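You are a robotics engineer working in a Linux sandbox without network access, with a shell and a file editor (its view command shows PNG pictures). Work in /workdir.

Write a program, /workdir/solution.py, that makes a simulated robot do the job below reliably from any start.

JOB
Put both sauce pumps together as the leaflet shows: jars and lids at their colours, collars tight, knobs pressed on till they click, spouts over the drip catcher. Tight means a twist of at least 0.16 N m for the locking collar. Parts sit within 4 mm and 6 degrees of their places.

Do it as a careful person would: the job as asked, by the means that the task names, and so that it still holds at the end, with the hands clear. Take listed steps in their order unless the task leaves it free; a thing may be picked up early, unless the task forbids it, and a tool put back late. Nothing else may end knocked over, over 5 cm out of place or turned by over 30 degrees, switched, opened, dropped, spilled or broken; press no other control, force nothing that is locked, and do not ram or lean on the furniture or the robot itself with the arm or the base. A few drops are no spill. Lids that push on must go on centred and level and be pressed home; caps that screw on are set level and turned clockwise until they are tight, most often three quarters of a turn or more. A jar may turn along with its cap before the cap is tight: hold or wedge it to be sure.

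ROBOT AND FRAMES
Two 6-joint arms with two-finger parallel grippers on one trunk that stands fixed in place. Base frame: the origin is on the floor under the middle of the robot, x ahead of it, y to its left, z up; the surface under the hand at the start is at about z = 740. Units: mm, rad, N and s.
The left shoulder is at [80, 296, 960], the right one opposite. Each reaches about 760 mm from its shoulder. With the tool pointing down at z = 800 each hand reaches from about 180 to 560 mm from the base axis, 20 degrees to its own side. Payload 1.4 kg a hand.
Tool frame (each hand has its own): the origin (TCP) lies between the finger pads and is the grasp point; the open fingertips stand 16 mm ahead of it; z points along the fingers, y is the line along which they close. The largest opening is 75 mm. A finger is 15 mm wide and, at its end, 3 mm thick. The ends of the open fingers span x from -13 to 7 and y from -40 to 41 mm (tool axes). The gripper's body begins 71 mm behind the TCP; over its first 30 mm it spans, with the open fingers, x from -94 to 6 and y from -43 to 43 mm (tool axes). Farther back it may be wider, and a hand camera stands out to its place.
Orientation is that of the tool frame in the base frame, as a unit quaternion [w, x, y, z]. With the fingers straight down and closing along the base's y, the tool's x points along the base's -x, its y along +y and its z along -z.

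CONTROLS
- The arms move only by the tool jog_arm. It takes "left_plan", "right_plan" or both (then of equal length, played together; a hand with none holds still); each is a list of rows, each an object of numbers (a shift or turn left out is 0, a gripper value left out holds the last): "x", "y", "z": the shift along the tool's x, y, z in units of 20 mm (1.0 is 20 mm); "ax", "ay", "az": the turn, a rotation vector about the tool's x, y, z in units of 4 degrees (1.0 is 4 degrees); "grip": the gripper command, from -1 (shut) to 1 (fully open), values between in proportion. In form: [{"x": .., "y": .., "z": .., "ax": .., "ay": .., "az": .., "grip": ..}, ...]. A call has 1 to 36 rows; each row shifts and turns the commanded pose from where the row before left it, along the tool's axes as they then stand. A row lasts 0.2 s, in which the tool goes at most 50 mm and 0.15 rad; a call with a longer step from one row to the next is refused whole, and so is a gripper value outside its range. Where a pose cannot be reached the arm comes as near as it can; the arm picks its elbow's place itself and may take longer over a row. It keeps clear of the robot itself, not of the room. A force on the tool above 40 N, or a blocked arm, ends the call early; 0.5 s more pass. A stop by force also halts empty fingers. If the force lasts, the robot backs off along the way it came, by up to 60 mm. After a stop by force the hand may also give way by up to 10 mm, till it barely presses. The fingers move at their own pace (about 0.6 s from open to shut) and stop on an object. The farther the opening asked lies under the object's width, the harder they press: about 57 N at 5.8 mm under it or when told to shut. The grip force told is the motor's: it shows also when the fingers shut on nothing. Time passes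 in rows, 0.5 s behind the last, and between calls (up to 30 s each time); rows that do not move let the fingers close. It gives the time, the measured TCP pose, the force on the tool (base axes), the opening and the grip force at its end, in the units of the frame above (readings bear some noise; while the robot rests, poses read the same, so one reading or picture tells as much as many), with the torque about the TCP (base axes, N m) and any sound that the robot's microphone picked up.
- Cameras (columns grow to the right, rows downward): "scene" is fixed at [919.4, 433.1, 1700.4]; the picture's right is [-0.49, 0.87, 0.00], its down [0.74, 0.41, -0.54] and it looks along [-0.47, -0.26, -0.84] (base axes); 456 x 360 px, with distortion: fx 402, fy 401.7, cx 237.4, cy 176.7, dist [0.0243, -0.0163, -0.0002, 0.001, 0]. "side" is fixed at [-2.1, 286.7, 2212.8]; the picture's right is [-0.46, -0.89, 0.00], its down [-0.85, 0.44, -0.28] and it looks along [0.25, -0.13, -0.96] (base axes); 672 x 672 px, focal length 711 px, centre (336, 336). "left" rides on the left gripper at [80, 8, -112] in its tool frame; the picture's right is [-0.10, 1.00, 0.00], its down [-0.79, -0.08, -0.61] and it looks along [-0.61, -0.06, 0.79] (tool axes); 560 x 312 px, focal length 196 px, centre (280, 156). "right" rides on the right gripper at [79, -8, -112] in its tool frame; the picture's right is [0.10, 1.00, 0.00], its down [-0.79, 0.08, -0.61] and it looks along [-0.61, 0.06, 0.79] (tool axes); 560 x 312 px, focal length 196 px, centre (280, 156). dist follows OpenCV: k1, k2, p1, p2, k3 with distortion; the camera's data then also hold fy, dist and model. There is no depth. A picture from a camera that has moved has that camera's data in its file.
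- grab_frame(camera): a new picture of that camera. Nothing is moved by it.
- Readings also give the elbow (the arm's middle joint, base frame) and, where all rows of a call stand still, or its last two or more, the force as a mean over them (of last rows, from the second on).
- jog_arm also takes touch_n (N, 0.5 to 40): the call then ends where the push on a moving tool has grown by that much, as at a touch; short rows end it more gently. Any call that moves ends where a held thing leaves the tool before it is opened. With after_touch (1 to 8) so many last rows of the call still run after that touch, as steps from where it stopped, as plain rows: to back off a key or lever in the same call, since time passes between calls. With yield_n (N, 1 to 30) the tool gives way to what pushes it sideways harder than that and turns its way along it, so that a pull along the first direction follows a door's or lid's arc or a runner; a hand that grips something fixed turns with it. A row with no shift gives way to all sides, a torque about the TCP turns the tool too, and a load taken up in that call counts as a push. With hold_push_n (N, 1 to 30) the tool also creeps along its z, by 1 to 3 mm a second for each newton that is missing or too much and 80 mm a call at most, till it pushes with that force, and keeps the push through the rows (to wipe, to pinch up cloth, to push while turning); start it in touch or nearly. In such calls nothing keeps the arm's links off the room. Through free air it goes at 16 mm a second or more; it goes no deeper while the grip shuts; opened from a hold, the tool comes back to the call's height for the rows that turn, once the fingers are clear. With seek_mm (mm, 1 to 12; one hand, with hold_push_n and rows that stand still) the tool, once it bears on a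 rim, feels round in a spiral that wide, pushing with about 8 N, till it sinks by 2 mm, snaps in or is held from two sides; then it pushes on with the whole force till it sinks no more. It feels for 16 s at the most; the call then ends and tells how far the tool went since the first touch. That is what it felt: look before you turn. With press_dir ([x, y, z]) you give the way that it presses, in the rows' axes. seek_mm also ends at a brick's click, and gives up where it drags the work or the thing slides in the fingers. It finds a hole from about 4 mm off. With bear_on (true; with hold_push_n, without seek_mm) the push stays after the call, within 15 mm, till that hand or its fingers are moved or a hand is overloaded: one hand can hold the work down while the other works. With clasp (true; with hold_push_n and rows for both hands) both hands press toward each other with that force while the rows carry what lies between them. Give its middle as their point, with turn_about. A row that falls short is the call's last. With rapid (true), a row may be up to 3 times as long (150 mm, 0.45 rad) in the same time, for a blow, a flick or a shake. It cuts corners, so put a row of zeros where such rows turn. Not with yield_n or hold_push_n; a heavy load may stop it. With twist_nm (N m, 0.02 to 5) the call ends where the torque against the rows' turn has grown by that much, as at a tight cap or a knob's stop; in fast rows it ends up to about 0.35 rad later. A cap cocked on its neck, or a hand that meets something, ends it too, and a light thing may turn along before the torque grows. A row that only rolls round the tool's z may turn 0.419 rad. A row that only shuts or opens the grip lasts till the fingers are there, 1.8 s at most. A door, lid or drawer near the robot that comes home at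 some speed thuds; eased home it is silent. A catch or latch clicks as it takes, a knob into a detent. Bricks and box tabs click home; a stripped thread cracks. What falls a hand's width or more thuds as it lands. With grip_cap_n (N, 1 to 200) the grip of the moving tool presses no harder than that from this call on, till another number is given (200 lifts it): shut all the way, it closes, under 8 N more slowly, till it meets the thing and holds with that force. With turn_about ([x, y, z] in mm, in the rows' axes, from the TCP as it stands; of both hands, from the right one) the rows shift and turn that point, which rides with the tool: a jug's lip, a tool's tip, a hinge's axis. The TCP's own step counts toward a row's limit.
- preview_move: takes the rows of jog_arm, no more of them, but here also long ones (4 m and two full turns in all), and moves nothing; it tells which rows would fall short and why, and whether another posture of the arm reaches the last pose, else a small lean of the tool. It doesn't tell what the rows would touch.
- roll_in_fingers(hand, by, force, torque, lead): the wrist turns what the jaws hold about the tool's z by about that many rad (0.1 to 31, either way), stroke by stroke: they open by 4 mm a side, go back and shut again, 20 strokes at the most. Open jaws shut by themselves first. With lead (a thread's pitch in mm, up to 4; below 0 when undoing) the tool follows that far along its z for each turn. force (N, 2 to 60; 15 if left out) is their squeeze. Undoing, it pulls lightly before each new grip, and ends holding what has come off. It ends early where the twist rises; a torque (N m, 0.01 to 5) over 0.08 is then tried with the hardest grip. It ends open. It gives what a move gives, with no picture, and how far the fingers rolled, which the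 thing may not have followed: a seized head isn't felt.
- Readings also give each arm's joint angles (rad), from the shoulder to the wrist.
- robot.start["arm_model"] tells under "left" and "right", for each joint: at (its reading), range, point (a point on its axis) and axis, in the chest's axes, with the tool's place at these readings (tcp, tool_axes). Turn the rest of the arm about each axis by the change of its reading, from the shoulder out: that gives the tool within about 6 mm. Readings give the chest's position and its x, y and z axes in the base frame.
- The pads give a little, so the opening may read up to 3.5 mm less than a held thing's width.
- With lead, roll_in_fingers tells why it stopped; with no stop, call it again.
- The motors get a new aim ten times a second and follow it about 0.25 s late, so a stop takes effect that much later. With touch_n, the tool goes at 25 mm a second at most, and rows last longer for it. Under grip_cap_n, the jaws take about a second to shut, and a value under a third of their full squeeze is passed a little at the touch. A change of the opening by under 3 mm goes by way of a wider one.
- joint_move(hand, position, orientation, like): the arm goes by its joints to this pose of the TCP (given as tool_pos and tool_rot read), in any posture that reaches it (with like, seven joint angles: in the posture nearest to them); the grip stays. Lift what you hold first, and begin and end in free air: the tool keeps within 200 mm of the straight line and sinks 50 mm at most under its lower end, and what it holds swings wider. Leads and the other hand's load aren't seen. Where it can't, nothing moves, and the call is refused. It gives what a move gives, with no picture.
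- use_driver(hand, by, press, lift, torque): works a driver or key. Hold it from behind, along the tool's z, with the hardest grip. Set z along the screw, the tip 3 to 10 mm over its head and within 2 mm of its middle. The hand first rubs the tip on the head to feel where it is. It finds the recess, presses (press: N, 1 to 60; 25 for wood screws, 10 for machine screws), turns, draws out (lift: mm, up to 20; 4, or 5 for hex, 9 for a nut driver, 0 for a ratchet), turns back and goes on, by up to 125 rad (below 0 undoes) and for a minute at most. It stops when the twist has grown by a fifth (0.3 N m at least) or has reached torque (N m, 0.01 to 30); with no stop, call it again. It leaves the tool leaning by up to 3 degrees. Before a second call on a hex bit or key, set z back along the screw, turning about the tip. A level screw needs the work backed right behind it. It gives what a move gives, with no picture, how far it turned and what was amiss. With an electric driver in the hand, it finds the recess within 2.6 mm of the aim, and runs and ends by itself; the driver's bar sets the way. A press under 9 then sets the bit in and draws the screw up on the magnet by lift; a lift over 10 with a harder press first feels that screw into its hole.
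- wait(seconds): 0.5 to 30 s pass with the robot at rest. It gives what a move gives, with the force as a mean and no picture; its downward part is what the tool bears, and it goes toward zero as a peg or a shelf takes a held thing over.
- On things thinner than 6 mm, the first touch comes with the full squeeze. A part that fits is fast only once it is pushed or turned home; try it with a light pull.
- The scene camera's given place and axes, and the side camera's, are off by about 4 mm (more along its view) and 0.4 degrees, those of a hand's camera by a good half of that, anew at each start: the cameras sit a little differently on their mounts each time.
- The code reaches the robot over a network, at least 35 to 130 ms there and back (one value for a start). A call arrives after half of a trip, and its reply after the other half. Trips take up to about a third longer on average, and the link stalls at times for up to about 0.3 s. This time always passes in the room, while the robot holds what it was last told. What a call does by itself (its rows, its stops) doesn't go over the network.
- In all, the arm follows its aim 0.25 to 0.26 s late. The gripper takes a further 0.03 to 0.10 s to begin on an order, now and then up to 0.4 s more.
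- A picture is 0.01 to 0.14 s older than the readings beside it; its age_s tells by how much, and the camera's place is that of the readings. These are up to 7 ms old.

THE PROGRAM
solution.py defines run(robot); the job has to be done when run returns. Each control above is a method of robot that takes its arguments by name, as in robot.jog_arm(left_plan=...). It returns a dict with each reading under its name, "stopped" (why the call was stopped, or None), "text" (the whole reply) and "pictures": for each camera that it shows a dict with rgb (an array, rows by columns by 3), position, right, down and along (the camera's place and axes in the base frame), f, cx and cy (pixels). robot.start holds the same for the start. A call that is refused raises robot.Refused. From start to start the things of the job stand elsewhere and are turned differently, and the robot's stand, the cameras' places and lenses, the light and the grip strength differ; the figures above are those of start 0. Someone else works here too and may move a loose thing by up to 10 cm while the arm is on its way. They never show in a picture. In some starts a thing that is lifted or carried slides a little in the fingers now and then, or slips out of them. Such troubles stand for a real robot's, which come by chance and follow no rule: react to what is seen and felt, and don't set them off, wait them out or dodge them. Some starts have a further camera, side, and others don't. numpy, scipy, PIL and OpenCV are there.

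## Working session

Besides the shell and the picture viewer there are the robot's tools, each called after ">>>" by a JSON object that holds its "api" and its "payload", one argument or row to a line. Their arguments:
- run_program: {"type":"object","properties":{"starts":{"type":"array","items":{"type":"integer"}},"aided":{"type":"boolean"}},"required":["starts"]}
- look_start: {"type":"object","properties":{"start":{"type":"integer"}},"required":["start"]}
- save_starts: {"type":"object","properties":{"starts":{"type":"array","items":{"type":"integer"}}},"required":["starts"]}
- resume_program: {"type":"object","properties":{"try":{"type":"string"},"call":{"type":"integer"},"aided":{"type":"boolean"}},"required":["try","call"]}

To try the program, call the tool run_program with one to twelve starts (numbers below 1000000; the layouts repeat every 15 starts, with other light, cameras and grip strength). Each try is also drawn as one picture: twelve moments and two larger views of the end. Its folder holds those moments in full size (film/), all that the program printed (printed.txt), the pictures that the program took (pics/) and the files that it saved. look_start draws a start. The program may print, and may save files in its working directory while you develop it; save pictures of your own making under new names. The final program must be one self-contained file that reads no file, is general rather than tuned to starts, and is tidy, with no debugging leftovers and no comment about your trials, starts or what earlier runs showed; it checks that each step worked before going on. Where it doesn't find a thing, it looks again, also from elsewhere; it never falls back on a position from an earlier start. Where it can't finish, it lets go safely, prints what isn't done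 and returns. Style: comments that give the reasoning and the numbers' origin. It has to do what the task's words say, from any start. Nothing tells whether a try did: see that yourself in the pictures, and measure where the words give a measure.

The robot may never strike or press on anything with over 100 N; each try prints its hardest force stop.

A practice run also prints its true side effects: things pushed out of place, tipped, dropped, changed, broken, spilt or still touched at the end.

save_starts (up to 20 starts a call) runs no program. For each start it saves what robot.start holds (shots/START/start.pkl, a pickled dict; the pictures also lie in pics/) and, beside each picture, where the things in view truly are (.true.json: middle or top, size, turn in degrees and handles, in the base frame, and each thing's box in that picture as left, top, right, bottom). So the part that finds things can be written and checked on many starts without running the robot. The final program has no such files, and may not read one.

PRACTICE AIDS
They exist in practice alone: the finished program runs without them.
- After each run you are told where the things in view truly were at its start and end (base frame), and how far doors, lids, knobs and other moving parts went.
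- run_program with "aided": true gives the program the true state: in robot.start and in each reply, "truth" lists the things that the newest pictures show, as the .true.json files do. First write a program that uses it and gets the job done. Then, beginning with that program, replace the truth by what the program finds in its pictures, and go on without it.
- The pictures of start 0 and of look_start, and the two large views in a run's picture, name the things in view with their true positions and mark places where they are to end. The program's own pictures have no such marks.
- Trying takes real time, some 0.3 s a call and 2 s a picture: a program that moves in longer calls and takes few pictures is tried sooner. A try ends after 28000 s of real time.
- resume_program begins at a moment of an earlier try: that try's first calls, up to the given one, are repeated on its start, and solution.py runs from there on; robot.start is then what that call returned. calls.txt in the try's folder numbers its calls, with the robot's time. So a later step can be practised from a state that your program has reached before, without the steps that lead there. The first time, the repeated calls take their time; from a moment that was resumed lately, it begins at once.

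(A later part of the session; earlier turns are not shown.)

```bash
cd /workdir; cat src/arm.py src/grips.py src/hand.py
```

```text
# ---------------------------------------------------------------- moving an arm

# A joint comes to rest short of its command by this much (rad), when moved down and up: its friction.
LAG = np.array([[-4, -13, -11, -6, -7, -5], [4, 13, 6, 7.5, 7, 6]]) / 1000
LEVER = np.array([400, 450, 330, 240, 170, 60])  # mm that the tool and its load move for one rad of each joint

# Why the true tool is not where it is read, as (usual value, spread); all are refined from the pictures.
OFFSET, FLEX, PLAY, BASE, WOBBLE = slice(0, 6), slice(6, 12), slice(12, 18), slice(18, 24), slice(24, 30)
ARM_USUAL = np.concatenate([np.radians([0, 0, -0.5, 0.7, 0, 0]),  # joint zeros
                            np.radians([0, 0.05, 0.22, 0.55, 0.3, 0.3]),  # give under gravity, per N m
                            np.radians([-0.17, -0.03, 0, -0.03, -0.08, 0]),  # play, taken up against the motor
                            np.zeros(12)])  # the arm's foot, and a rest that changes with the posture
ARM_SPREAD = np.concatenate([np.radians([1.0, 1.0, 1.5, 2.0, 1.3, 1.5]), np.radians([0.01, 0.05, 0.2, 0.4, 0.5, 0.4]),
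                             np.radians([0.05, 0.04, 0.05, 0.06, 0.06, 0.06]),
                             [3, 3, 3, 0.004, 0.004, 0.004], [0.9, 0.9, 0.9, 0.003, 0.003, 0.003]])


class Trouble(Exception):
    """A step did not go as planned; the caller looks again and tries anew."""


class Lost(Trouble):
    """A thing is not where it was thought to be."""

    def __init__(self, thing, message=None):
        super().__init__(message or f'the {thing.name} was lost from sight')
        self.thing = thing


class Arm:
    """One arm. Poses that go in and out are true ones; the readings' error and the joints' lag are made up for here."""

    def __init__(self, robot, hand):
        self.robot, self.hand = robot, hand
        self.error = ARM_USUAL.copy()
        self.lag = np.zeros(6)  # command less reading
        self.usual = LAG.copy()  # the lags that this arm has shown of late; they change with posture and load
        self.aim, self.sure = None, False  # the commanded pose, and whether it is known for certain
        self.held, self.gripped = None, 0.0  # the part in the hand, and the jaws' width when they took it
        self.heard, self.parked, self.bumped, self.failures = set(), False, False, []
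        self.take(robot.start)
        self.mount = Node(inv(self.read) @ camera_pose(robot.start['pictures'][hand]))  # where the camera sits on the hand
        self.last_q = self.q  # the posture for which the wobble was last known

    def correct(self, step):
        self.error = self.error + step

    def take(self, reply):
        self.reply = reply
        self.width = float(reply[self.hand + '_grip_width'])
        self.force = np.array(reply[self.hand + '_contact_force'], float)
        self.read = frame(reply[self.hand + '_tool_pos'], quat_to_matrix(reply[self.hand + '_tool_rot']))
        self.q = inverse(self.hand, self.read)
        self.heard.update(sound for sound in ('snap', 'click', 'thud') if sound in str(reply.get('heard')))
        if 'now the measured one' in (reply.get('stopped') or ''):
            self.aim = self.read
        if self.aim is not None:
            self.lag = inverse(self.hand, self.aim) - self.q

    def joint_terms(self, q, lag):
        return np.hstack([np.eye(6), np.diag(gravity_torque(self.hand, q)), np.diag(np.tanh(lag / 0.003))])

    def foot(self):
        base = frame(arm_base(self.hand))
        return nudge(base, self.error[BASE]) @ inv(base)

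    def pose(self):
        """Where the tool truly is."""
        q = self.q + self.joint_terms(self.q, self.lag) @ self.error[:18]
        return self.foot() @ nudge(forward(self.hand, q)[0], self.error[WOBBLE])

    def sensitivity(self):
        """How pose() changes with each term of the error."""
        return np.hstack([tool_jacobian(self.hand, self.q) @ self.joint_terms(self.q, self.lag),
                          adjoint(inv(self.read) @ frame(arm_base(self.hand))), np.eye(6)])

    def joints_for(self, T):
        """The joint readings at which the tool truly has the pose T, but for the joints' play."""
        true = inverse(self.hand, inv(self.foot()) @ T @ inv(nudge(np.eye(4), self.error[WOBBLE])))
        q = true - self.joint_terms(true, np.zeros(6)) @ self.error[:18]
        return true - self.joint_terms(q, np.zeros(6)) @ self.error[:18]

    def joint_room(self, tools):
        """As joint_room, for true poses; the readings' error is taken to be as in the present posture."""
        return joint_room(inverse(self.hand, tools) - self.joint_terms(self.q, np.zeros(6)) @ self.error[:18])

    def awkwardness(self, tools):
        """A cost that grows as the joints near their stops; endless where the poses are out of reach."""
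        room = self.joint_room(tools)
        return np.where(room < 0.03, np.inf, 14 * np.maximum(0.3 - room, 0) ** 2)

    def dislike(self, tools):
        """A cost for poses like those in which something has failed, so that the next try is made another way."""
        return sum(1.0 * (np.abs((tools - T)[..., :3, :] / [0.25, 0.25, 0.25, 20]).max((-1, -2)) < 1) for T in self.failures)

    def command(self, q):
        """The pose to command for these joint readings, kept short of the stops and of the stretched elbow."""
        return forward(self.hand, np.clip(q, Q_LOW + [0.012, 0.012, FORE_BEND + 0.12, 0.012, 0.012, 0.012], Q_HIGH - 0.012))[0]

    def play(self, lag):
        return self.error[PLAY] * np.tanh(lag / 0.003)

    def jog(self, rows, **options):
        try:
            self.take(self.robot.jog_arm(**{self.hand + '_plan': rows}, **options))
        except self.robot.Refused as refusal:
            self.lose_aim()
            raise Trouble(f'a move of the {self.hand} arm was refused: {refusal}')
        return self.reply['stopped']

    def usual_aim(self):
        return self.command(self.q + np.clip(self.lag, *self.usual))

    def lose_aim(self):
        """After a call in which the robot chose its own way, the commanded pose can only be guessed."""
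        self.aim, self.sure = self.usual_aim(), False

    def resync(self):
        """Makes the commanded pose known again; for free air only. If that is refused, the guess has to do for now."""
        self.aim = self.usual_aim()
        try:
            self.take(self.robot.joint_move(hand=self.hand, position=[float(v) for v in self.aim[:3, 3]],
                                            orientation=[float(v) for v in matrix_to_quat(self.aim[:3, :3])]))
        except self.robot.Refused:
            return
        self.sure = True

    def rows_to(self, commands):
        """Rows that lead the commanded pose through the given ones, within the limits of 50 mm and 0.15 rad a row."""
        rows = []
        for T in commands:
            whole = gap(self.aim, T)
            n = max(1, math.ceil(max(np.linalg.norm(whole[:3]) / 49, np.linalg.norm(whole[3:]) / 0.148)))
            for k in range(n):
                step = gap(self.aim, T) / (n - k)
                self.aim = nudge(self.aim, step)
                rows.append(dict(zip(('x', 'y', 'z', 'ax', 'ay', 'az'),
                                     map(float, np.concatenate([step[:3] / 20, np.degrees(step[3:]) / 4])))))
        return rows

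    def twist(self):
        """The torque (N m) that meets a clockwise turn, as seen from above."""
        return float(self.reply[self.hand + '_torque'][2])

    def run(self, rows, **options):
        for first in range(0, len(rows), 36):
            stopped = self.jog(rows[first:first + 36], **options)
            if stopped and options:
                return stopped
            if stopped or any('out of reach' in key and key.startswith(self.hand) for key in self.reply):
                self.lose_aim()
                self.bumped = bool(stopped)
                raise Trouble(f'the {self.hand} arm was stopped: {stopped or "out of reach"}')

    def follow(self, path, opening=None, still=0, share=1.0, touching=False, **options):
        """Goes through true tool poses, one to a row. Each command leads by the lag that its joint will have; a joint
        is not turned back for less than 0.3 mm. The lags that show at the end of a free move are learnt."""
        lag = np.clip(self.lag, *(self.usual + [[-0.004], [0.004]]))
        middle, first = self.usual.mean(0), self.q
        at, sense, commands = self.q + self.play(self.lag), np.sign(lag - middle), []
        for T in path:
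            way = self.joints_for(T) - at
            moving = np.abs(way) * LEVER > np.where(way * sense > 0, 0.1, 0.3)
            at, sense = at + way * moving, np.where(moving, np.sign(way), sense)
            lag = np.where(moving, middle + share * sense * (self.usual[1] - middle), lag)
            commands.append(self.command(at + lag - self.play(lag)))
        rows = self.rows_to(commands) + [{'x': 0.0} for _ in range(still)]
        if opening is not None:
            rows[0]['grip'] = float(opening / 37.5 - 1)
        stopped = self.run(rows, **options)
        if still and not touching:
            surplus = self.lag - np.where(sense > 0, self.usual[1], self.usual[0])
            news = np.clip(surplus, -0.012, 0.012) * ((np.abs(self.q - first) > 0.004) | (surplus * sense > 0))
            self.usual = np.clip(self.usual + news * np.where([sense < 0, sense > 0], 0.45, 0.2), LAG - 0.018, LAG + 0.018)
        return stopped

    def go(self, *stops, pace=20.0, still=1, touching=False):
        """Straight lines through true poses, at about pace mm a row."""
        path = []
        for A, B in zip((self.pose(),) + stops, stops):
            n = max(1, math.ceil(length(gap(A, B)) / pace))
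            path += [between(A, B, (k + 1) / n) for k in range(n)]
        self.follow(path, still=still, touching=touching)

    def miss(self, T, point=(0, 0, 0)):
        """How far (room axes) a point of the tool is from where it would be at the pose T."""
        return apply(self.pose(), point) - apply(T, point)

    def settle(self, T, within, point=(0, 0, 0), tries=4):
        """Creeps up on the pose T till the point (tool axes) is within so many mm along each of the room's axes.
        Reversals are made a little short, since a joint is easy to move on, and hard to take back."""
        for _ in range(tries):
            if np.linalg.norm(self.miss(T, point) / within) < 1 and np.linalg.norm(gap(self.pose(), T)[3:]) < 0.015:
                return
            self.follow([T], share=0.8, still=2)

    def feel_round(self, shift, widest):
        """Leads the command round a level spiral, 6 mm (about 2.5 N) below where the tool rests. The soft arm follows
        it by a few millimetres, and what it holds drops into any hole that it passes over."""
        middle = shifted(self.command(self.q + self.usual.mean(0)), shift - 6 * UP)
        spiral = [shifted(middle, radius * rot_z(32 * k)[:, 0]) for k, radius in enumerate(np.linspace(widest - 5, widest, 34))]
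        self.run(self.rows_to(spiral + [middle] * 2))

    def press(self, point, depth, sounds=frozenset()):
        """Pushes straight down, by 3 mm of command (about 1.2 N) at a time, and tells whether one of the sounds ended
        it. A leaning arm swerves under load, so the point of the tool is steered back. Ends with the load taken off."""
        start = self.pose()
        for _ in range(0, depth, 3):
            if self.heard & sounds:
                break
            self.run(self.rows_to([shifted(self.aim, -3 * UP - 0.8 * self.miss(start, point) * [1, 1, 0])] * 2))
            note('press', self.miss(start, point), self.force, self.heard)
        self.follow([self.pose()], still=1, touching=True)
        return bool(self.heard & sounds)

    def empty(self):
        return self.width < 0.4 * self.gripped

    def set_grip(self, opening, squeeze=200):
        self.jog([{'grip': float(opening / 37.5 - 1)}], grip_cap_n=squeeze)


# ---------------------------------------------------------------- how each part can be held

X_AXIS, Y_AXIS = np.eye(3)[:2]
PITCHES = np.arange(-22, 22) * 90 / 11  # these steps take in 33 degrees, the most that the hand can lean at table level
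# Where on the pads a part may lie, as x, z and a cost: low parts can only be had by the tips, or by one corner.
DEEP, MIDWAY = [(-3, 2, 0)], [(-3, 5, 0), (-2, 9, 0.15), (-8, 9, 0.25)]
BY_TIPS = [(-2, 9, 0), (-2, 11, 0.15), (-8, 9.5, 0.2), (2, 11, 0.25), (-8, 11, 0.4), (3, 12.3, 0.7)]


def hold(point, axis, width, pads, spare=18.0, cost=0.0):
    """Grips that close along the axis on the point, coming from all round; they open by spare mm over the width."""
    start = unit(np.cross(axis, Y_AXIS)) if abs(axis[2]) > 0.9 else -UP
    for y in (np.array(axis, float), -np.array(axis, float)):
        for angle in PITCHES:
            z = rot(y * math.radians(angle)) @ start
            for x, depth, extra in pads:
                T = frame(point, np.array([np.cross(y, z), y, z]).T) @ frame((-x, 0, -depth))
                yield T, width, min(width + spare, 75.0), cost + extra


def spins(step=20):
    return [frame(R=rot_z(a)) for a in range(0, 360, step)]


class Grips:
    """The grips of a kind in which the hand touches the part with its pads alone, as tool poses in the part's frame,
    and the turns after which the part is as it was."""

    def __init__(self, name, turns, *holds):
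        shape, rests, usable = KINDS[name].shape, [rest for rest, _ in KINDS[name].rests + KINDS[name].falls], []
        ups = np.array([(rest @ turn)[2, :3] for rest in [LEVEL] + rests for turn in turns])
        for T, width, opening, cost in (grip for grips in holds for grip in grips):
            if (ups @ T[:3, 2]).min() > -0.2:
                continue  # it would come from below, however the part lies
            shut, wide = hand_points(width), hand_points(opening)
            points = np.vstack([shut - [0, 0, 0, 0.8]] + [wide - [0, 0, back, 0] for back in (0, 12, 30)])
            p = apply(T, points[:, :3])
            near = np.linalg.norm(p - shape.middle, axis=1) < shape.radius + points[:, 3]
            if (shape.distance(p[near]) >= points[near, 3]).all():
                usable.append((T, width, opening, cost))
        self.tools, self.widths, self.openings, self.costs = map(np.array, zip(*usable))
        self.turns = np.array(turns)
        # Which of them can take the part from level ground, or leave it there.
        heights = np.array([(rest @ turn)[2] for rest in rests for turn in turns]) @ self.tools
        self.grounded = ((heights[..., :3] @ HAND_CORNERS[:, :3].T + heights[..., 3:] - HAND_CORNERS[:, 3]).min(2) > -2).any(1)


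def all_grips():
    grips = {
        'stand': Grips('stand', [LEVEL], *[hold((0, y, 39), X_AXIS, 43.4, DEEP, cost=abs(y - 20) / 40) for y in (20, 0, 45)]),
        # In its tray the catcher is too close to the stand's wall for a finger, so it is pinched by its own wall.
        'catcher': Grips('catcher', spins(180), hold((0, 0, 11), Y_AXIS, 49.6, BY_TIPS[:3], 22),
                         *[hold((x, -23.8, 15), Y_AXIS, 2.0, BY_TIPS[:3], 16, 0.1 + abs(x) / 100) for x in (0, -40, 40)],
                         hold((78.8, 0, 15), X_AXIS, 2.0, BY_TIPS[:3], 16, 0.8)),
        'body': Grips('body', [LEVEL], *[hold((0, y, z), rot_z(a)[:, 0], width, MIDWAY[:1], 22, cost) for a in range(0, 180, 15)
                                         for y, z, width, cost in ((BARREL_Y, 97, 29.6, 0), (RISER_Y, 82, 19, 0.6))]),
        'plunger': Grips('plunger', spins(), hold((0, 0, 74), Y_AXIS, 9.8, MIDWAY[:1], 22),
                         *[hold((0, 0, z), Y_AXIS, 9.8, BY_TIPS, 22, 0.5) for z in (28, 56, 76)]),
        # A ball has one way of being held; it is the ball that may be turned any way.
        'ball': Grips('ball', [spin @ frame(R=rot_y(a)) for spin in spins(10) for a in PITCHES[17:30]],
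                      [grip for grip in hold((0, 0, 0), Y_AXIS, 13.8, BY_TIPS, 16) if grip[0][2, 2] < -0.999 and grip[0][1, 1] > 0]),
        'spring': Grips('spring', [spin @ flip for spin in spins() for flip in (LEVEL, frame(R=rot_x(180)))],
                        [grip for grip in hold((0, 0, 12), Y_AXIS, 20.2, MIDWAY) if grip[0][2, 2] < 0.01 and grip[0][1, 1] > 0]),
        # A collar is screwed on by a roll about the tool's own axis.
        'collar': Grips('collar', spins(), hold((0, 0, 10.5), X_AXIS, 39.6, [(0, 8.5, 0), (-8, 9, 0.2), (2, 11, 0.4)])),
        'knob': Grips('knob', spins(), hold((0, 0, 18), X_AXIS, 30.4, MIDWAY + BY_TIPS[3:5]), hold((0, 0, 5), X_AXIS, 18, BY_TIPS, 16, 1.0)),
        # A spout lies on its side, and leans by 5 degrees on its flange. It is put in from above by its top tube, with
        # the hand leaning away from the knob, and to one side so that the nozzle does not hide the inlet from the camera.
        'spout': Grips('spout', [LEVEL], *[hold((0, 0, z), rot_z(a) @ Y_AXIS, width, BY_TIPS[:4], 16, cost + abs(a) / 20)
                                           for z, width, cost in ((11, 10.8, 0), (6, 10.8, 0.3), (26, 18, 0.8)) for a in (0, -12, 12)],
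                       *[hold((0, y, 62), rot_y(a) @ UP, 11.8, BY_TIPS[1:], 18, 0.5) for y in (-27, -35, -43) for a in (-5, 5)],
                       [(frame((0, -26, 62), rot_y(side) @ rot_x(back) @ rot_z(90) @ DOWN) @ frame((3, 0, -4)), 11.8, 34, 0)
                        for side in (-25, 25) for back in (10, 17, 25, 33)])}
    jar = Grips('red jar', spins(180), *[hold((0, y, 71), X_AXIS, 53.4, DEEP, 20, abs(y) / 60) for y in (0, -25, 25)],
                *[hold((x, 0, 76), X_AXIS, 2.4, MIDWAY[:1], 20, 2.0) for x in (-25.5, 25.5)],
                *[hold((0, y, 76), Y_AXIS, 2.4, MIDWAY[:1], 20, 2.4) for y in (-50.5, 50.5)],
                # For a jar that has fallen over; on its side it is too wide for the jaws, so an end wall is pinched.
                *[hold((x, y, 80), Y_AXIS, 2.4, BY_TIPS[:1], 20, 3.0) for x in (-12, -5, 5, 12) for y in (-50.5, 50.5)],
                *[hold((0, y, 45), X_AXIS, 53.4, DEEP, 20, 3.0) for y in (-32, 32)])
    lid = Grips('red lid', [LEVEL], *[hold((0, y, 4.7), X_AXIS, 56, BY_TIPS[1:] + [(-2, 12.5, 0.3)], 17, abs(y) / 50) for y in (0, -15, 15)])
    return {**grips, 'red jar': jar, 'yellow jar': jar, 'red lid': lid, 'yellow lid': lid}


# ---------------------------------------------------------------- the hand's own shape

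# A finger in the tool's frame, traced in the hand camera's pictures: at each z its thickness and its far edge. Its
# near face is flat.
FINGER_Z = np.array([-57.0, -46, -36, -20, -4, 8, 14, 16])
FINGER_THICK = np.array([25.0, 23.3, 18.8, 11.8, 6.8, 5.0, 3.8, 3.2])
FINGER_FAR = np.array([-94.0, -92, -63, -39, -24, -16, -10.5, -8])
FINGER_NEAR, FINGER_TIP = 6.0, 16.0


def finger_points():
    """Points on one finger, from its pad outward, each with the room that it is to keep: little at the tip."""
    points = []
    for z in (16, 13, 9, 5, 0, -6, -13, -20, -28, -37, -46, -57, -66):
        far, thick, room = np.interp(z, FINGER_Z, FINGER_FAR), np.interp(z, FINGER_Z, FINGER_THICK), 1.2 + 0.06 * (16 - z)
        for x in np.linspace(far, FINGER_NEAR, math.ceil((FINGER_NEAR - far) / (3.5 + 0.09 * (16 - z))) + 1):
            points += [(x, y, z, room) for y in np.linspace(room, max(thick, room), 2 + (thick > 12))]
    return np.array(points)


def body_points():
    """The same for the gripper's body (a box), the motor, the camera and its stalk (round bars)."""
    box = np.stack(np.meshgrid(np.linspace(-92, 4, 9), np.linspace(-42, 42, 8), np.linspace(-100, -62, 4)), -1)
    points = [(*p, 9) for p in box.reshape(-1, 3) if abs(p[0] + 44) > 45 or abs(p[1]) > 40 or p[2] > -63]
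    for a, b, radius in (((-44, 0, -100), (-44, 0, -190), 44), ((86, -16, -120), (86, 16, -120), 37), ((80, 0, -127), (0, 0, -127), 22)):
        points += [(*p, radius) for p in spread(a, b, 15)]
    return np.array(points)


FINGER_POINTS, BODY_POINTS = finger_points(), body_points()
# The corners that come lowest when the tool is tilted, with their room.
HAND_CORNERS = np.array([(x, s * y, z, room) for s in (-1, 1) for x, y, z, room in (
    (6, 12, 16, 1.2), (-8, 12, 16, 1.2), (-16, 12, 8, 1.7), (-92, 42, -46, 5), (-92, 42, -62, 9), (86, 16, -120, 37))])


def hand_points(opening):
    """Points on the whole hand (tool axes), with their room in a fourth column."""
    finger = FINGER_POINTS + [0, opening / 2, 0, 0]
    return np.vstack([finger, finger * [1, -1, 1, 1], BODY_POINTS])


def finger_lines(opening):
    """The three edges of each finger that the camera sees: near outer, near inner and far inner."""
    near, inner = np.full(8, FINGER_NEAR), np.full(8, opening / 2 + 0.8)
    return np.array([[np.stack([x, side * y, FINGER_Z], 1) for x, y in
                      ((near, inner + FINGER_THICK - 1.6), (near, inner), (FINGER_FAR, inner))] for side in (-1, 1)])


def hand_mask(picture, mount, opening):
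    """The pixels that the hand itself covers."""
    mask = np.zeros((picture.height, picture.width), np.uint8)
    for finger in finger_lines(opening):
        uv = picture.project(apply(inv(mount), finger))
        for k in range(7):
            cv2.fillConvexPoly(mask, cv2.convexHull(np.rint(uv[:, k:k + 2].reshape(-1, 2) * 8).astype(np.int32)), 1, shift=3)
    rack = picture.project(apply(inv(mount), [(6, -68, -58), (6, 68, -58)]))
    cv2.fillConvexPoly(mask, np.int32([*rack, *(rack[::-1] + [0, picture.height])]), 1)
    return cv2.dilate(mask, np.ones((5, 5), np.uint8)) > 0


class Fingers:
    """The fingers' outline as a shape to fit: it tells where the camera truly sits on the hand."""

    slack, core, tube, ball = 0.0, None, None, None

    def __init__(self, opening):
        # The edges that stand out against the room, as traced: (z, outer y beyond the pad) and (z, far x).
        outer = [(14, 3.0), (8, 4.2), (-4, 6.05), (-20, 11), (-36, 18), (-48, 23), (-57, 24.2)]
        far = [(13, -10.5), (6, -17), (-4, -23.9), (-16, -31.2), (-28, -39), (-40, -48)]
        pieces = []
        for s in (-1, 1):
            lines = [[(FINGER_NEAR, s * (opening / 2 + y), z) for z, y in outer],
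                     [(5.8, s * (opening / 2 + y), FINGER_TIP) for y in (1.3, 2.3)]]
            if opening > 25:
                lines.append([(x, s * (opening / 2 + 0.78), z) for z, x in far])
            pieces += [(np.array(a), np.array(b)) for line in lines for a, b in zip(line, line[1:])]
        self.points = np.array([a + (b - a) * (k + 0.5) / 4 for a, b in pieces for k in range(4)])
        self.along = np.array([unit(b - a) for a, b in pieces for _ in range(4)])

    def outline(self, eye):
        return self.points, self.along

    def visible(self, points, eye):
        return np.ones(len(points), bool)
```

```bash
cd /workdir; cat src/plan.py
```

```text
# ---------------------------------------------------------------- planning

BACK = 55.0  # mm by which the hand stands back along its fingers before a grip and after letting go
PLATE = np.array([prism(-140, 0, 300, 900, 0, 845)])  # the robot's own foot plate, with the room that it keeps from it
HANDS_APART = 24.0  # mm that the robot keeps between its hands
TOUCH = 2.7  # mm of their room that the fingertips may give up to the ground: they may just touch it
LOOSE = 8.0  # mm by which the fingers open to let go
RELAY_COST = 1.5  # setting a part down on the way is rated like a tilt of 55 degrees


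def placed(T, points):
    """Points with their room in a fourth column, carried by the pose T."""
    return np.column_stack([apply(T, points[:, :3]), points[:, 3]])


def link_points(hand, T):
    """Points along the forearm and the wrist, with their room."""
    joints = forward(hand, inverse(hand, T))[1]
    p = np.vstack([spread(joints[2], joints[3], 40), spread(joints[3], joints[4], 25)])
    return np.column_stack([p, np.full(len(p), 55.0)])


def apart(a, b):
    """The least room between two sets of points, beyond their own."""
    squares = (a[:, :3] ** 2).sum(1)[:, None] + (b[:, :3] ** 2).sum(1) - 2 * a[:, :3] @ b[:, :3].T
    return (np.sqrt(np.maximum(squares, 0)) - a[:, 3:] - b[:, 3]).min()


def tilt_of(poses):
    """Degrees between the fingers and straight down."""
    return np.degrees(np.arccos(np.clip(-poses[..., 2, 2], -1, 1)))


def blind(arm, tools, point):
    """Whether at these tool poses the robot's foot plate comes between the hand's camera and the point, or nearly."""
    ray = (tools @ arm.mount.T)[..., :3, 3] - point
    passing = point + ray * (FOOT_PLATE.high[2] - point[2]) / np.maximum(ray[..., 2:], 1)
    return (point[2] < FOOT_PLATE.high[2]) & (np.abs(passing[..., :2]) < FOOT_PLATE.high[:2] + 12).all(-1)


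class Place:
    """Poses in which a part may be taken or left, each with a cost, and how far the part goes straight up from them."""

    def __init__(self, poses, rise, costs=0.0, upright=False):
        self.poses, self.rise, self.upright = np.array(poses), rise, upright
        self.costs = np.zeros(len(poses)) + costs


class Leg:
    """One hand's share of a part's way: it takes the part with one of its kind's grips, and leaves it at the goal or
    there passes it to the hand of the onward leg. The turns are those that leave the part as it is."""

    def __init__(self, hand, thing, grips, number):
        self.hand, self.thing, self.number = hand, thing, number
        self.grip, self.width, self.opening = grips.tools[number], grips.widths[number], grips.openings[number]
        self.first_turn = self.last_turn = LEVEL
        self.rise, self.goal, self.final, self.onward, self.cost = 0.0, None, False, None, 0.0


class Stances:
    """The cost of every way for one hand to hold a part at a place, by pose, grip and turn of the part. Reach and
    ground are rated for all at once; the room among the things is checked only for those that come into question."""

    def __init__(self, planner, hand, thing, place, taking, chosen=None):
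        self.planner, self.hand, self.thing, self.place, self.taking = planner, hand, thing, place, taking
        grips, arm = planner.grips[thing.name], planner.world.arms[hand]
        self.grips = grips
        self.cost = np.full((len(place.poses), len(grips.tools), len(grips.turns)), np.inf, np.float32)
        chosen = np.arange(len(grips.tools)) if chosen is None else chosen
        relative = grips.turns @ grips.tools[chosen, None]
        for k, pose in enumerate(place.poses):
            tools = pose @ relative
            tilt = tilt_of(tools)
            lowest = (tools[..., 2, :3] @ HAND_CORNERS[:, :3].T - HAND_CORNERS[:, 3]).min(-1) + tools[..., 2, 3]
            ok = (tilt < (4 if place.upright else 70)) & (lowest > TABLE - TOUCH)
            ok[ok] = lowest[ok] > planner.world.ground(tools[ok][:, :2, 3]) - TOUCH
            if ok.any():
                ends = np.array([tools[ok]] * 3)
                ends[1, :, 2, 3] += place.rise
                ends[2, :, :3, 3] -= BACK * ends[2, :, :3, 2]
                cost = np.full(ok.shape, np.inf)
                cost[ok] = (arm.awkwardness(ends).max(0) + (tilt[ok] / 45) ** 2 + place.costs[k] + arm.dislike(ends[0])
                            + 2.0 * blind(arm, ends[2], apply(pose, thing.shape.middle)))
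                self.cost[k, chosen] = cost
        self.best = self.cost.min(2)
        self.checked = {}  # with the opening that has room

    def turn(self, k, grip):
        return self.grips.turns[self.cost[k, grip].argmin()]

    def crowding(self, clouds):
        """A cost for too little room."""
        free, ground = self.planner.room(np.vstack(clouds), [self.thing])
        return np.inf if min(free, ground + TOUCH) < 0 else (max(8 - free, 0) / 8) ** 2 + 0.2 * max(-ground, 0)

    def confirm(self, k, grip):
        """Whether the best turn for this pose and grip has been checked already; if not, that is done now."""
        index = k, grip, self.cost[k, grip].argmin()
        if index in self.checked:
            return True
        self.checked[index] = None
        T, width = self.place.poses[k] @ self.turn(k, grip) @ self.grips.tools[grip], self.grips.widths[grip]
        shut = hand_points(max(width - 2, 0))
        carrying = [placed(shifted(T, UP * up), shut) for up in np.linspace(0, self.place.rise, 2 + int(self.place.rise / 30))]
        cost = self.crowding(carrying + [link_points(self.hand, T)])
        if np.isfinite(cost):
            # A part is taken with the fingers well open, or else as narrow as they are for letting go.
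            choices = [(self.grips.openings[grip], 0.0), (width + LOOSE + 1, 0.7)] if self.taking else [(width + LOOSE, 0.0)]
            options = [(max(cost, self.crowding([placed(T @ lifted(-back), hand_points(opening)) for back in (0, 20, BACK)])) + extra,
                        opening) for opening, extra in choices]
            cost, self.checked[index] = min(options)
        self.cost[index] += cost
        self.best[k, grip] = self.cost[k, grip].min()
        return False

    def best_grips(self, most, among):
        """The cheapest grips that have room; the others are dropped."""
        found = []
        for _ in range(12 * most):
            cost = np.where(among, self.best + self.grips.costs, np.inf)
            cost[:, found] = np.inf
            k, grip = np.unravel_index(cost.argmin(), cost.shape)
            if len(found) == most or np.isinf(cost[k, grip]):
                break
            if self.confirm(k, grip):
                found.append(grip)
        self.cost[:, np.setdiff1d(np.arange(len(self.grips.costs)), found)] = np.inf
        self.best = self.cost.min(2)
        return np.array(found, int)

    def begin(self, grip):
        leg = Leg(self.hand, self.thing, self.grips, grip)
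        leg.first_turn, leg.rise, leg.opening = self.turn(0, grip), self.place.rise, self.checked[0, grip, self.cost[0, grip].argmin()]
        return leg

    def end(self, leg, k, cost, final):
        leg.goal, leg.last_turn, leg.cost, leg.final = self.place.poses[k], self.turn(k, leg.number), cost, final
        return leg


class Handover:
    """The cost, for each grip of one hand, of passing the part to the other hand in mid-air, which then puts it in
    place. It stands in for the first hand's Stances at the goal."""

    MEETINGS = np.array([frame((x, 0, 1010), rot_z(a) @ rot_x(b) @ rot_z(c)) for x in (310, 380)
                         for a in range(0, 360, 20) for b in range(0, 181, 15) for c in range(0, 360, 20)])

    def __init__(self, hand, taker):
        self.hand, self.taker, self.grips, self.ways = hand, taker, taker.grips, {}
        self.takes = taker.best_grips(5, True)
        self.costs = [RELAY_COST + taker.best[0, g] + self.grips.costs[g] + self.effort(taker.hand, g) for g in self.takes]
        self.best = np.full((1, len(self.grips.tools)), np.min(self.costs, initial=np.inf) + 2.0)

    def effort(self, hand, grip):
        """For each meeting pose, what it costs the hand to be there, and to come or go along its fingers."""
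        arm, tools = self.taker.planner.world.arms[hand], self.MEETINGS @ self.grips.tools[grip]
        return np.maximum(arm.awkwardness(tools), arm.awkwardness(tools @ lifted(-BACK))) + (tilt_of(tools) / 70) ** 2 + arm.dislike(tools)

    def swept(self, grip, opening):
        return np.vstack([placed(self.grips.tools[grip] @ lifted(-back), hand_points(opening)[::2]) for back in (0, BACK)])

    def confirm(self, k, grip):
        if grip in self.ways:
            return True
        grips, taker = self.grips, self.taker
        self.ways[grip], self.best[0, grip] = None, np.inf
        giving, effort = self.swept(grip, grips.widths[grip] + LOOSE), None
        for take, costs in zip(self.takes, self.costs):
            taking = self.swept(take, grips.openings[take])
            room = apart(giving, taking) - HANDS_APART
            if room < 0:
                continue
            effort = self.effort(self.hand, grip) if effort is None else effort
            total = costs + effort + (max(10 - room, 0) / 8) ** 2
            for m in np.argsort(total)[:6]:
                if total[m] < self.best[0, grip]:
                    M = self.MEETINGS[m]
                    one, other = [np.vstack([placed(M, points), link_points(hand, M @ grips.tools[g])])
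                                  for points, hand, g in ((giving, self.hand, grip), (taking, taker.hand, take))]
                    if apart(one, other) > HANDS_APART and taker.planner.room(np.vstack([one, other]), [taker.thing])[0] > 25:
                        self.ways[grip], self.best[0, grip] = (M, take), total[m]
        return False

    def best_grips(self, most, among):
        return np.flatnonzero(among)

    def end(self, leg, k, cost, final):
        leg.goal, take = self.ways[leg.number]
        leg.cost, leg.onward = cost, self.taker.end(Leg(self.taker.hand, leg.thing, self.grips, take), 0, cost, final)
        return leg


class Planner:
    """Chooses hands, grips and ways."""

    def __init__(self, world):
        self.world, self.grips = world, all_grips()
        self.kept_free = []  # poses of the stand on its way, where nothing may be set down

    def room(self, points, but=()):
        """The least room that the points have, beyond their own, from the things and from the ground."""
        p, own = points[:, :3], points[:, 3]
        low, high = (p - own[:, None]).min(0), (p + own[:, None]).max(0)
        free = min(30.0, (prism_distance(PLATE, p) - own).min() + 4) if low[0] < 200 else 30.0
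        for mat in self.world.named('small mat'):
            free = min(free, (prism_distance(SURROUNDINGS, apply(inv(mat.T), p)) - own).min())
        for thing in self.world.things:
            shape, middle = thing.shape, apply(thing.T, thing.shape.middle)
            if thing in but or thing.holder or np.maximum(low - middle, middle - high).max() > shape.radius + free:
                continue
            q = apply(inv(thing.T), p)
            near = np.maximum(shape.low - q, q - shape.high).max(1) - own < free
            if near.any():
                distance = prism_distance(shape.solid[1:], q[near]) if thing.kind.tint == 'green' else shape.distance(q[near])
                free = min(free, (distance - own[near]).min())
        return free, (p[:, 2] - own - self.world.ground(p[:, :2])).min()

    @staticmethod
    def raised(arm, T, height):
        """The tool pose taken up to that height, and drawn in or put out as far as the arm then needs; None if neither helps."""
        if height <= T[2, 3]:
            return T
        T = shifted(T, UP * (height - T[2, 3]))
        inward = unit((arm_base(arm.hand) - T[:3, 3]) * [1, 1, 0])
        poses = np.array([shifted(T, inward * back) for back in sorted(range(-150, 300, 10), key=abs)])
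        return next(iter(poses[arm.joint_room(poses) > 0.025]), None)

    def route(self, arm, goal, opening):
        """True tool poses, one to a row, along the lowest way to the goal that keeps 20 mm of room. Close to its
        ends it need have no more room than they have."""
        points, other = hand_points(max(opening, arm.width))[::2], self.world.other(arm)
        if arm.held:
            cloud = arm.held.kind.cloud[::3]
            points = np.vstack([points, placed(arm.held.T, np.column_stack([cloud, np.ones(len(cloud))]))])
        standing = np.vstack([placed(other.pose(), hand_points(other.width)[::2]), link_points(other.hand, other.pose())])

        def room(T):
            moving = np.vstack([placed(T, points), link_points(arm.hand, T)])
            return min(*self.room(moving), 30 if other.parked else apart(moving, standing) - HANDS_APART)

        start, options = arm.pose(), []
        ends = [(T, room(T)) for T in (start, goal)]
        heights = [0] + list(min(start[2, 3], goal[2, 3]) + np.arange(25, 330, 30))
        for height in heights:
            stops = [start] + [self.raised(arm, T, height) for T in (start, goal)] + [goal]
            if any(T is None for T in stops):
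                continue
            path = [T for A, B in zip(stops, stops[1:]) for T in swing(arm.hand, A, B)]
            worst = 0.0
            for T in (between(A, B, part) for A, B in zip([start] + path, path) for part in (0.5, 1)):
                needed = min([20] + [there - 2 + 0.15 * length(gap(end, T)) for end, there in ends])
                worst = min(worst, room(T) - needed)
                if worst < -20:
                    break
            if worst == 0:
                return path
            options.append((worst, len(options), path))
        if not options or max(options)[0] < -12:
            raise Trouble(f'the {arm.hand} arm finds no way')
        return max(options)[2]

    def spots(self, thing, rests):
        """Free level places between and on the mats, where the part can be set down in one of the rests."""
        world, kind = self.world, thing.kind
        small, large = [mat.T for mat in world.mats()]
        cells = np.mgrid[180:620:30.0, small[1, 3] - 120:large[1, 3] + 121:30.0].reshape(2, -1).T
        cells = cells[np.abs(cells[:, 0] - (small[0, 3] + large[0, 3]) / 2) < 150]
        cells = np.vstack([cells, apply(thing.pose(), thing.shape.middle)[:2]])
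        poses, costs, failures = [], [], [T[:2, 3] for arm in world.arms.values() for T in arm.failures]
        for rest, period in rests:
            rest = shifted(rest, -apply(rest, thing.shape.middle) * [1, 1, 0])
            # Its footprint, as a few points that have room enough to cover it.
            foot = apply(rest, kind.cloud)
            half = np.abs(foot[:, :2]).max(0)
            along = np.eye(3)[half.argmax()] * (half.max() - 0.7 * half.min())
            for xy in cells:
                z = world.ground(xy[None])[0]
                for yaw in range(0, 360 if period else 1, 30):
                    middles = [(*xy, z + 12)] + np.linspace(-1, 1, 3)[:, None] * (rot_z(yaw) @ along)
                    rim = (middles[:, None, :2] + (half.min() + 8) * np.array([(1, 1), (1, -1), (-1, 1), (-1, -1)])).reshape(-1, 2)
                    if np.ptp(world.ground(rim)) or not world.on_table(rim, 21).all() or any(
                            STAND.distance(apply(inv(T), middles * [1, 1, 0] + [0, 0, TABLE + 3])).min() < half.min() + 45 for T in self.kept_free):
                        continue
                    free = self.room(np.column_stack([middles, np.full(3, half.min() + 6)]), [thing])[0]
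                    if free > 8:
                        poses.append(frame((*xy, z), rot_z(yaw)) @ rest)
                        costs.append((30 - free) / 50 + foot[:, 2].min() / 7 + sum(math.dist(at, xy) < 80 for at in failures))
                    elif free < -half.max():
                        break
        return Place(poses, 20.0, costs)

    def leg(self, thing, start, goal):
        """The first leg of the cheapest way to bring the part from start to goal: at once, by way of a free spot or,
        where it has to be turned over, from hand to hand. None if there is none."""
        first, last = [[Stances(self, hand, thing, place, place is start) for hand in SIDE] for place in (start, goal)]
        best = self.cheapest(first, last, True)
        if (best.cost > RELAY_COST + 0.5 if best else thing.name != 'spout'):
            best = self.relay(thing, first, last, best.cost if best else np.inf) or best
        if not best and thing.shape.radius > 40:
            last = [Handover(hand, taker) for hand, taker in zip(SIDE, last[::-1])]
            best = self.cheapest(first, last, True) or self.relay(thing, first, last, np.inf)
        # Failing that, a part that has fallen over is turned as near to upright as one grip allows.
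        rests = sorted(thing.kind.set_down + thing.kind.falls, key=lambda rest: -rest[0][2, 2])
        for rest, period in rests:
            if rest[2, 2] > start.poses[0][2, 2] + 0.5:
                best = best or self.aside(thing, start, [(lifted(up) @ rest, period) for up in (0, 7)])
        return best

    def aside(self, thing, start, rests):
        """A leg that brings the part to any free spot."""
        spots, first = self.spots(thing, rests), [Stances(self, hand, thing, start, True) for hand in SIDE]
        return self.cheapest(first, [Stances(self, a.hand, thing, spots, False, a.best_grips(60, True)) for a in first], False)

    def put_back(self, leg):
        """Gives the leg of a part in the hand a free spot for its goal, upright if its grip allows."""
        thing, kind = leg.thing, leg.thing.kind
        for rests in (kind.set_down, kind.topples + kind.falls):
            last = Stances(self, leg.hand, thing, self.spots(thing, rests), False, [leg.number])
            for _ in range(300 if np.isfinite(last.best).any() else 0):
                k = last.best[:, leg.number].argmin()
                if np.isfinite(last.best[k, leg.number]) and last.confirm(k, leg.number):
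                    return last.end(leg, k, 0, False)
        return None

    def relay(self, thing, first, last, limit):
        spots, grips = self.spots(thing, thing.kind.set_down), self.grips[thing.name]
        middle = [Stances(self, a.hand, thing, spots, True, np.union1d(a.best_grips(40, grips.grounded), b.best_grips(40, grips.grounded)))
                  for a, b in zip(first, last)]
        for _ in range(1500 if len(spots.poses) else 0):
            # By hand, spot and grip: getting there, and getting on from there.
            there, on = [np.array([m.best + (end.best[0] + grips.costs) for m, end in zip(middle, ends)]) for ends in (first, last)]
            total = there.min((0, 2)) + on.min((0, 2)) + RELAY_COST
            k = total.argmin()
            if total[k] >= limit:
                break
            (a, grip), (b, next_grip) = [np.unravel_index(c[:, k].argmin(), c[:, k].shape) for c in (there, on)]
            if last[b].confirm(0, next_grip) and all([first[a].confirm(0, grip), middle[a].confirm(k, grip), middle[b].confirm(k, next_grip)]):
                return middle[a].end(first[a].begin(grip), k, total[k], False)
        return None

    @staticmethod
    def cheapest(first, last, final):
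        for _ in range(800):
            total = np.array([a.best + b.best + a.grips.costs for a, b in zip(first, last)])
            if not np.isfinite(total).any():
                break
            h, k, grip = np.unravel_index(total.argmin(), total.shape)
            if first[h].confirm(0, grip) and last[h].confirm(k, grip):
                return last[h].end(first[h].begin(grip), k, total[h, k, grip], final)
        return None
```

```bash
cd /workdir; cat tools/l.sh; for s in 0 1 2 4 7 8 9 13; do echo "== $s"; awk '/LEG catcher/{p=1} /LEG red jar/{p=0} p' runs/030_start$s/log.txt | grep -E 'LEG|sank|circled|SITS|TROUBLE|over|in hand' | cut -c1-130; done
```

```text
#!/bin/bash
# l.sh run from to [pattern to drop]
awk -v a=$2 -v b=$3 '$1>=a && $1<=b' /workdir/runs/$1*/log.txt | grep -vE "${4:-~}" | sed 's/  */ /g; s/small mat/smat/; s/lid mat/lmat/' | cut -c1-${W:-170}
== 0
  83  143 LEG catcher [277.9 526.8 746.9] left True False 0.70 2.00
  93  156 in hand [0.1 0.3 0.1][ 0.2  0.7 -0.3]
  99  168 over [-0.8 -0.8  3.5]
 100  169 sank -4 [ 0.1 -0.3  4.2] [-0.1 -1.1  6.9]
 101  177 circled [ 1.5 -1.   4.2] [ 1.  -3.7  5.3]
 104  180 SITS 0.45 288.32 [-1.  -2.9 -0. ][ 0.2 -0.5 -0.6]
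== 1
  91  154 LEG catcher [381.6 504.5 749.5] left True False 1.00 2.00
 102  169 in hand [ 1.1 -0.2 -1. ][-0.2 -0.1  0.2]
 106  175 over [-1.6  0.1  4.4]
 107  177 sank -4 [0.2 1.1 3.5] [-2.4 -0.8  6.7]
 108  185 circled [ 1.7 -2.1  3.8] [-0.2 -0.2  5.1]
 111  188 SITS 0.74 323.48 [ 2.   1.7 -0.6][0.1 0.3 0. ]
== 2
  86  149 LEG catcher [279.4 503.1 747.7] left True False 1.70 2.00
  96  162 in hand [ 0.7 -0.2 -0.5][ 0.2  0.1 -0.1]
 101  169 over [-0.8  0.2  3.5]
 102  171 sank -4 [-0.  -1.1  4.8] [-2.2  0.8  8.2]
 103  179 circled [ 1.5 -1.3  4.5] [0.2 0.  6. ]
 106  182 SITS 0.78 274.80 [ 1.5  1.6 -0.1][-0.4  0.3 -0.2]
== 4
  56  107 LEG catcher [371.6 402.8 747.8] left True False 0.70 2.00
  65  121 in hand [ 0.5 -0.1  0.3][0.3 0.4 0.3]
  70  129 over [-0.3  0.4  3.1]
  71  130 sank -4 [ 1.7  0.1 10.1] [-1.8 -0.7  5.8]
  72  138 circled [ 7.2 -1.   9.4] [ 4.4 -1.6  3.7]
  75  141 SITS 0.54 250.41 [ 3.  -3.4  0.1][ 0.8 -0.1  0.6]
== 7
  56  107 LEG catcher [248.  413.5 747.6] left True False 0.70 2.00
  66  120 in hand [-0.2  0.1 -0.7][-0.1  0.  -0.1]
  71  130 over [-0.2  0.3  3.1]
  72  132 sank -4 [-0.7  0.2  4.3] [0.  0.8 4.6]
  73  139 circled [ 1.2 -0.7  4.2] [ 1.  -2.4  4.5]
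  76  142 SITS 0.66 258.03 [0.6 2.7 1.8][1.6 1.6 0.4]
== 8
  53  108 LEG catcher [243.2 469.4 748. ] left True False 1.20 2.00
  62  120 in hand [ 0.4  0.1 -0.4][-0.1 -0.8  0.3]
  66  126 over [-1.   1.4  3.2]
  67  128 sank -4 [0.1 4.5 7.6] [-1.4  2.2  4.9]
  68  136 circled [ 2.1 -2.9  4.7] [ 1.3 -2.1  2.3]
  71  139 SITS 0.67 207.37 [ 3.1  1.1 -0.5][-1.1  0.4 -0. ]
== 9
  52  102 LEG catcher [313.4 415.3 752.4] left True False 0.70 2.00
  61  114 in hand [-2.1  0.3 -0.7][-0.5  0.2 -0.1]
  67  122 over [-0.5  1.8  3.6]
  68  123 sank -4 [-0.6  1.4  5.4] [0.1 2.  4.5]
  69  131 circled [1.  0.1 5.3] [ 0.4 -1.4  4.1]
  72  134 SITS 0.61 247.88 [0.5 2.4 0.3][0.2 0.1 0.1]
== 13
  40   57 LEG catcher [188.3 490.3 745. ] left True False 2.70 2.00
  47   96 TROUBLE the catcher was lost from sight
  85  144 LEG catcher [193.1 491.4 745.6] left True False 3.80 2.00
  95  169 in hand [-0.2  0.3 -0.4][-0.4  0.4 -0.2]
  99  177 over [-1.  -0.8  4.5]
 100  179 sank -4 [-0.1  0.4  3.8] [-0.5 -0.9  3.3]
 101  187 circled [ 1.  -1.3  3.4] [ 1.5 -2.9  1.5]
 104  190 SITS 0.65 352.66 [ 2.6 -2.8 -0. ][-1.7  1.6 -0.6]
```

```bash
cd /workdir; for s in 0 1 2 4 7 8 9 13; do echo "== $s"; grep -E 'TROUBLE' runs/030_start$s/log.txt | cut -c1-130; done
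```

```text
== 0
 108  185 TROUBLE the red jar was lost from sight
 322  472 TROUBLE the left hand does not get at the spring
 681 1105 TROUBLE the spout was not passed over: the left arm finds no way
== 1
 165  270 TROUBLE the stand was lost from sight
 246  397 TROUBLE the stand was lost from sight
 435  697 TROUBLE the spring sticks in the mouth of the barrel
 435  697 TROUBLE no way was found to move the spring
 493  787 TROUBLE the spring sticks in the mouth of the barrel
 493  787 TROUBLE no way was found to move the spring
 564  898 TROUBLE no way was found to move the spring
 603  961 TROUBLE no way was found to move the spring
 640 1025 TROUBLE no spring is to be seen
 675 1083 TROUBLE no way was found to move the spring
== 2
 172  269 TROUBLE no body is to be seen
 339  501 TROUBLE the spring sticks in the mouth of the barrel
 339  501 TROUBLE no way was found to move the spring
 414  615 TROUBLE no way was found to move the spring
 451  674 TROUBLE no way was found to move the spring
 550  841 TROUBLE the spring sticks in the mouth of the barrel
 550  841 TROUBLE no way was found to move the spring
 621  949 TROUBLE no way was found to move the spring
== 4
  79  144 TROUBLE the red jar was lost from sight
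 207  342 TROUBLE the left arm finds no way
 338  518 TROUBLE the spring sticks in the mouth of the barrel
 338  518 TROUBLE no way was found to move the spring
 410  630 TROUBLE no way was found to move the spring
 447  682 TROUBLE no spring is to be seen
 484  735 TROUBLE no way was found to move the spring
 519  795 TROUBLE no way was found to move the spring
 558  856 TROUBLE no way was found to move the spring
 595  917 TROUBLE no spring is to be seen
 632  971 TROUBLE no way was found to move the spring
== 7
 216  327 TROUBLE the right hand does not get at the ball
 288  439 TROUBLE the spring sticks in the mouth of the barrel
 288  439 TROUBLE no way was found to move the spring
 376  594 TROUBLE the spring sticks in the mouth of the barrel
 376  594 TROUBLE no way was found to move the spring
 452  710 TROUBLE no spring is to be seen
 489  764 TROUBLE no way was found to move the spring
 524  826 TROUBLE no way was found to move the spring
 563  887 TROUBLE no way was found to move the spring
 600  952 TROUBLE no way was found to move the spring
 637 1015 TROUBLE no way was found to move the spring
== 8
 269  424 TROUBLE the spring sticks in the mouth of the barrel
 269  424 TROUBLE no way was found to move the spring
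 307  478 TROUBLE no way was found to move the spring
 377  604 TROUBLE the spring sticks in the mouth of the barrel
 377  604 TROUBLE no way was found to move the spring
 453  720 TROUBLE no way was found to move the spring
 490  783 TROUBLE no way was found to move the spring
 529  849 TROUBLE no spring is to be seen
 574  930 TROUBLE the spring was lost from sight
 620 1003 TROUBLE the spring was lost from sight
== 9
 302  454 TROUBLE the spring sticks in the mouth of the barrel
 302  454 TROUBLE no way was found to move the spring
 379  585 TROUBLE the spring sticks in the mouth of the barrel
 379  585 TROUBLE no way was found to move the spring
 454  698 TROUBLE no spring is to be seen
 491  754 TROUBLE no way was found to move the spring
 526  814 TROUBLE no way was found to move the spring
 565  877 TROUBLE no spring is to be seen
 602  934 TROUBLE no way was found to move the spring
 637  992 TROUBLE no spring is to be seen
== 13
  47   96 TROUBLE the catcher was lost from sight
 132  229 TROUBLE the left arm finds no way
 252  421 TROUBLE the left arm was stopped: out of reach
 258  434 TROUBLE the ball was lost from sight
 302  504 TROUBLE the ball was lost from sight
 344  572 TROUBLE the right arm was stopped: out of reach
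 350  586 TROUBLE the ball was lost from sight
 392  652 TROUBLE the ball was lost from sight
 444  728 TROUBLE no ball is to be seen
 489  796 TROUBLE the ball was lost from sight
 529  861 TROUBLE the ball was lost from sight
 564  909 TROUBLE no way was found to move the ball
```

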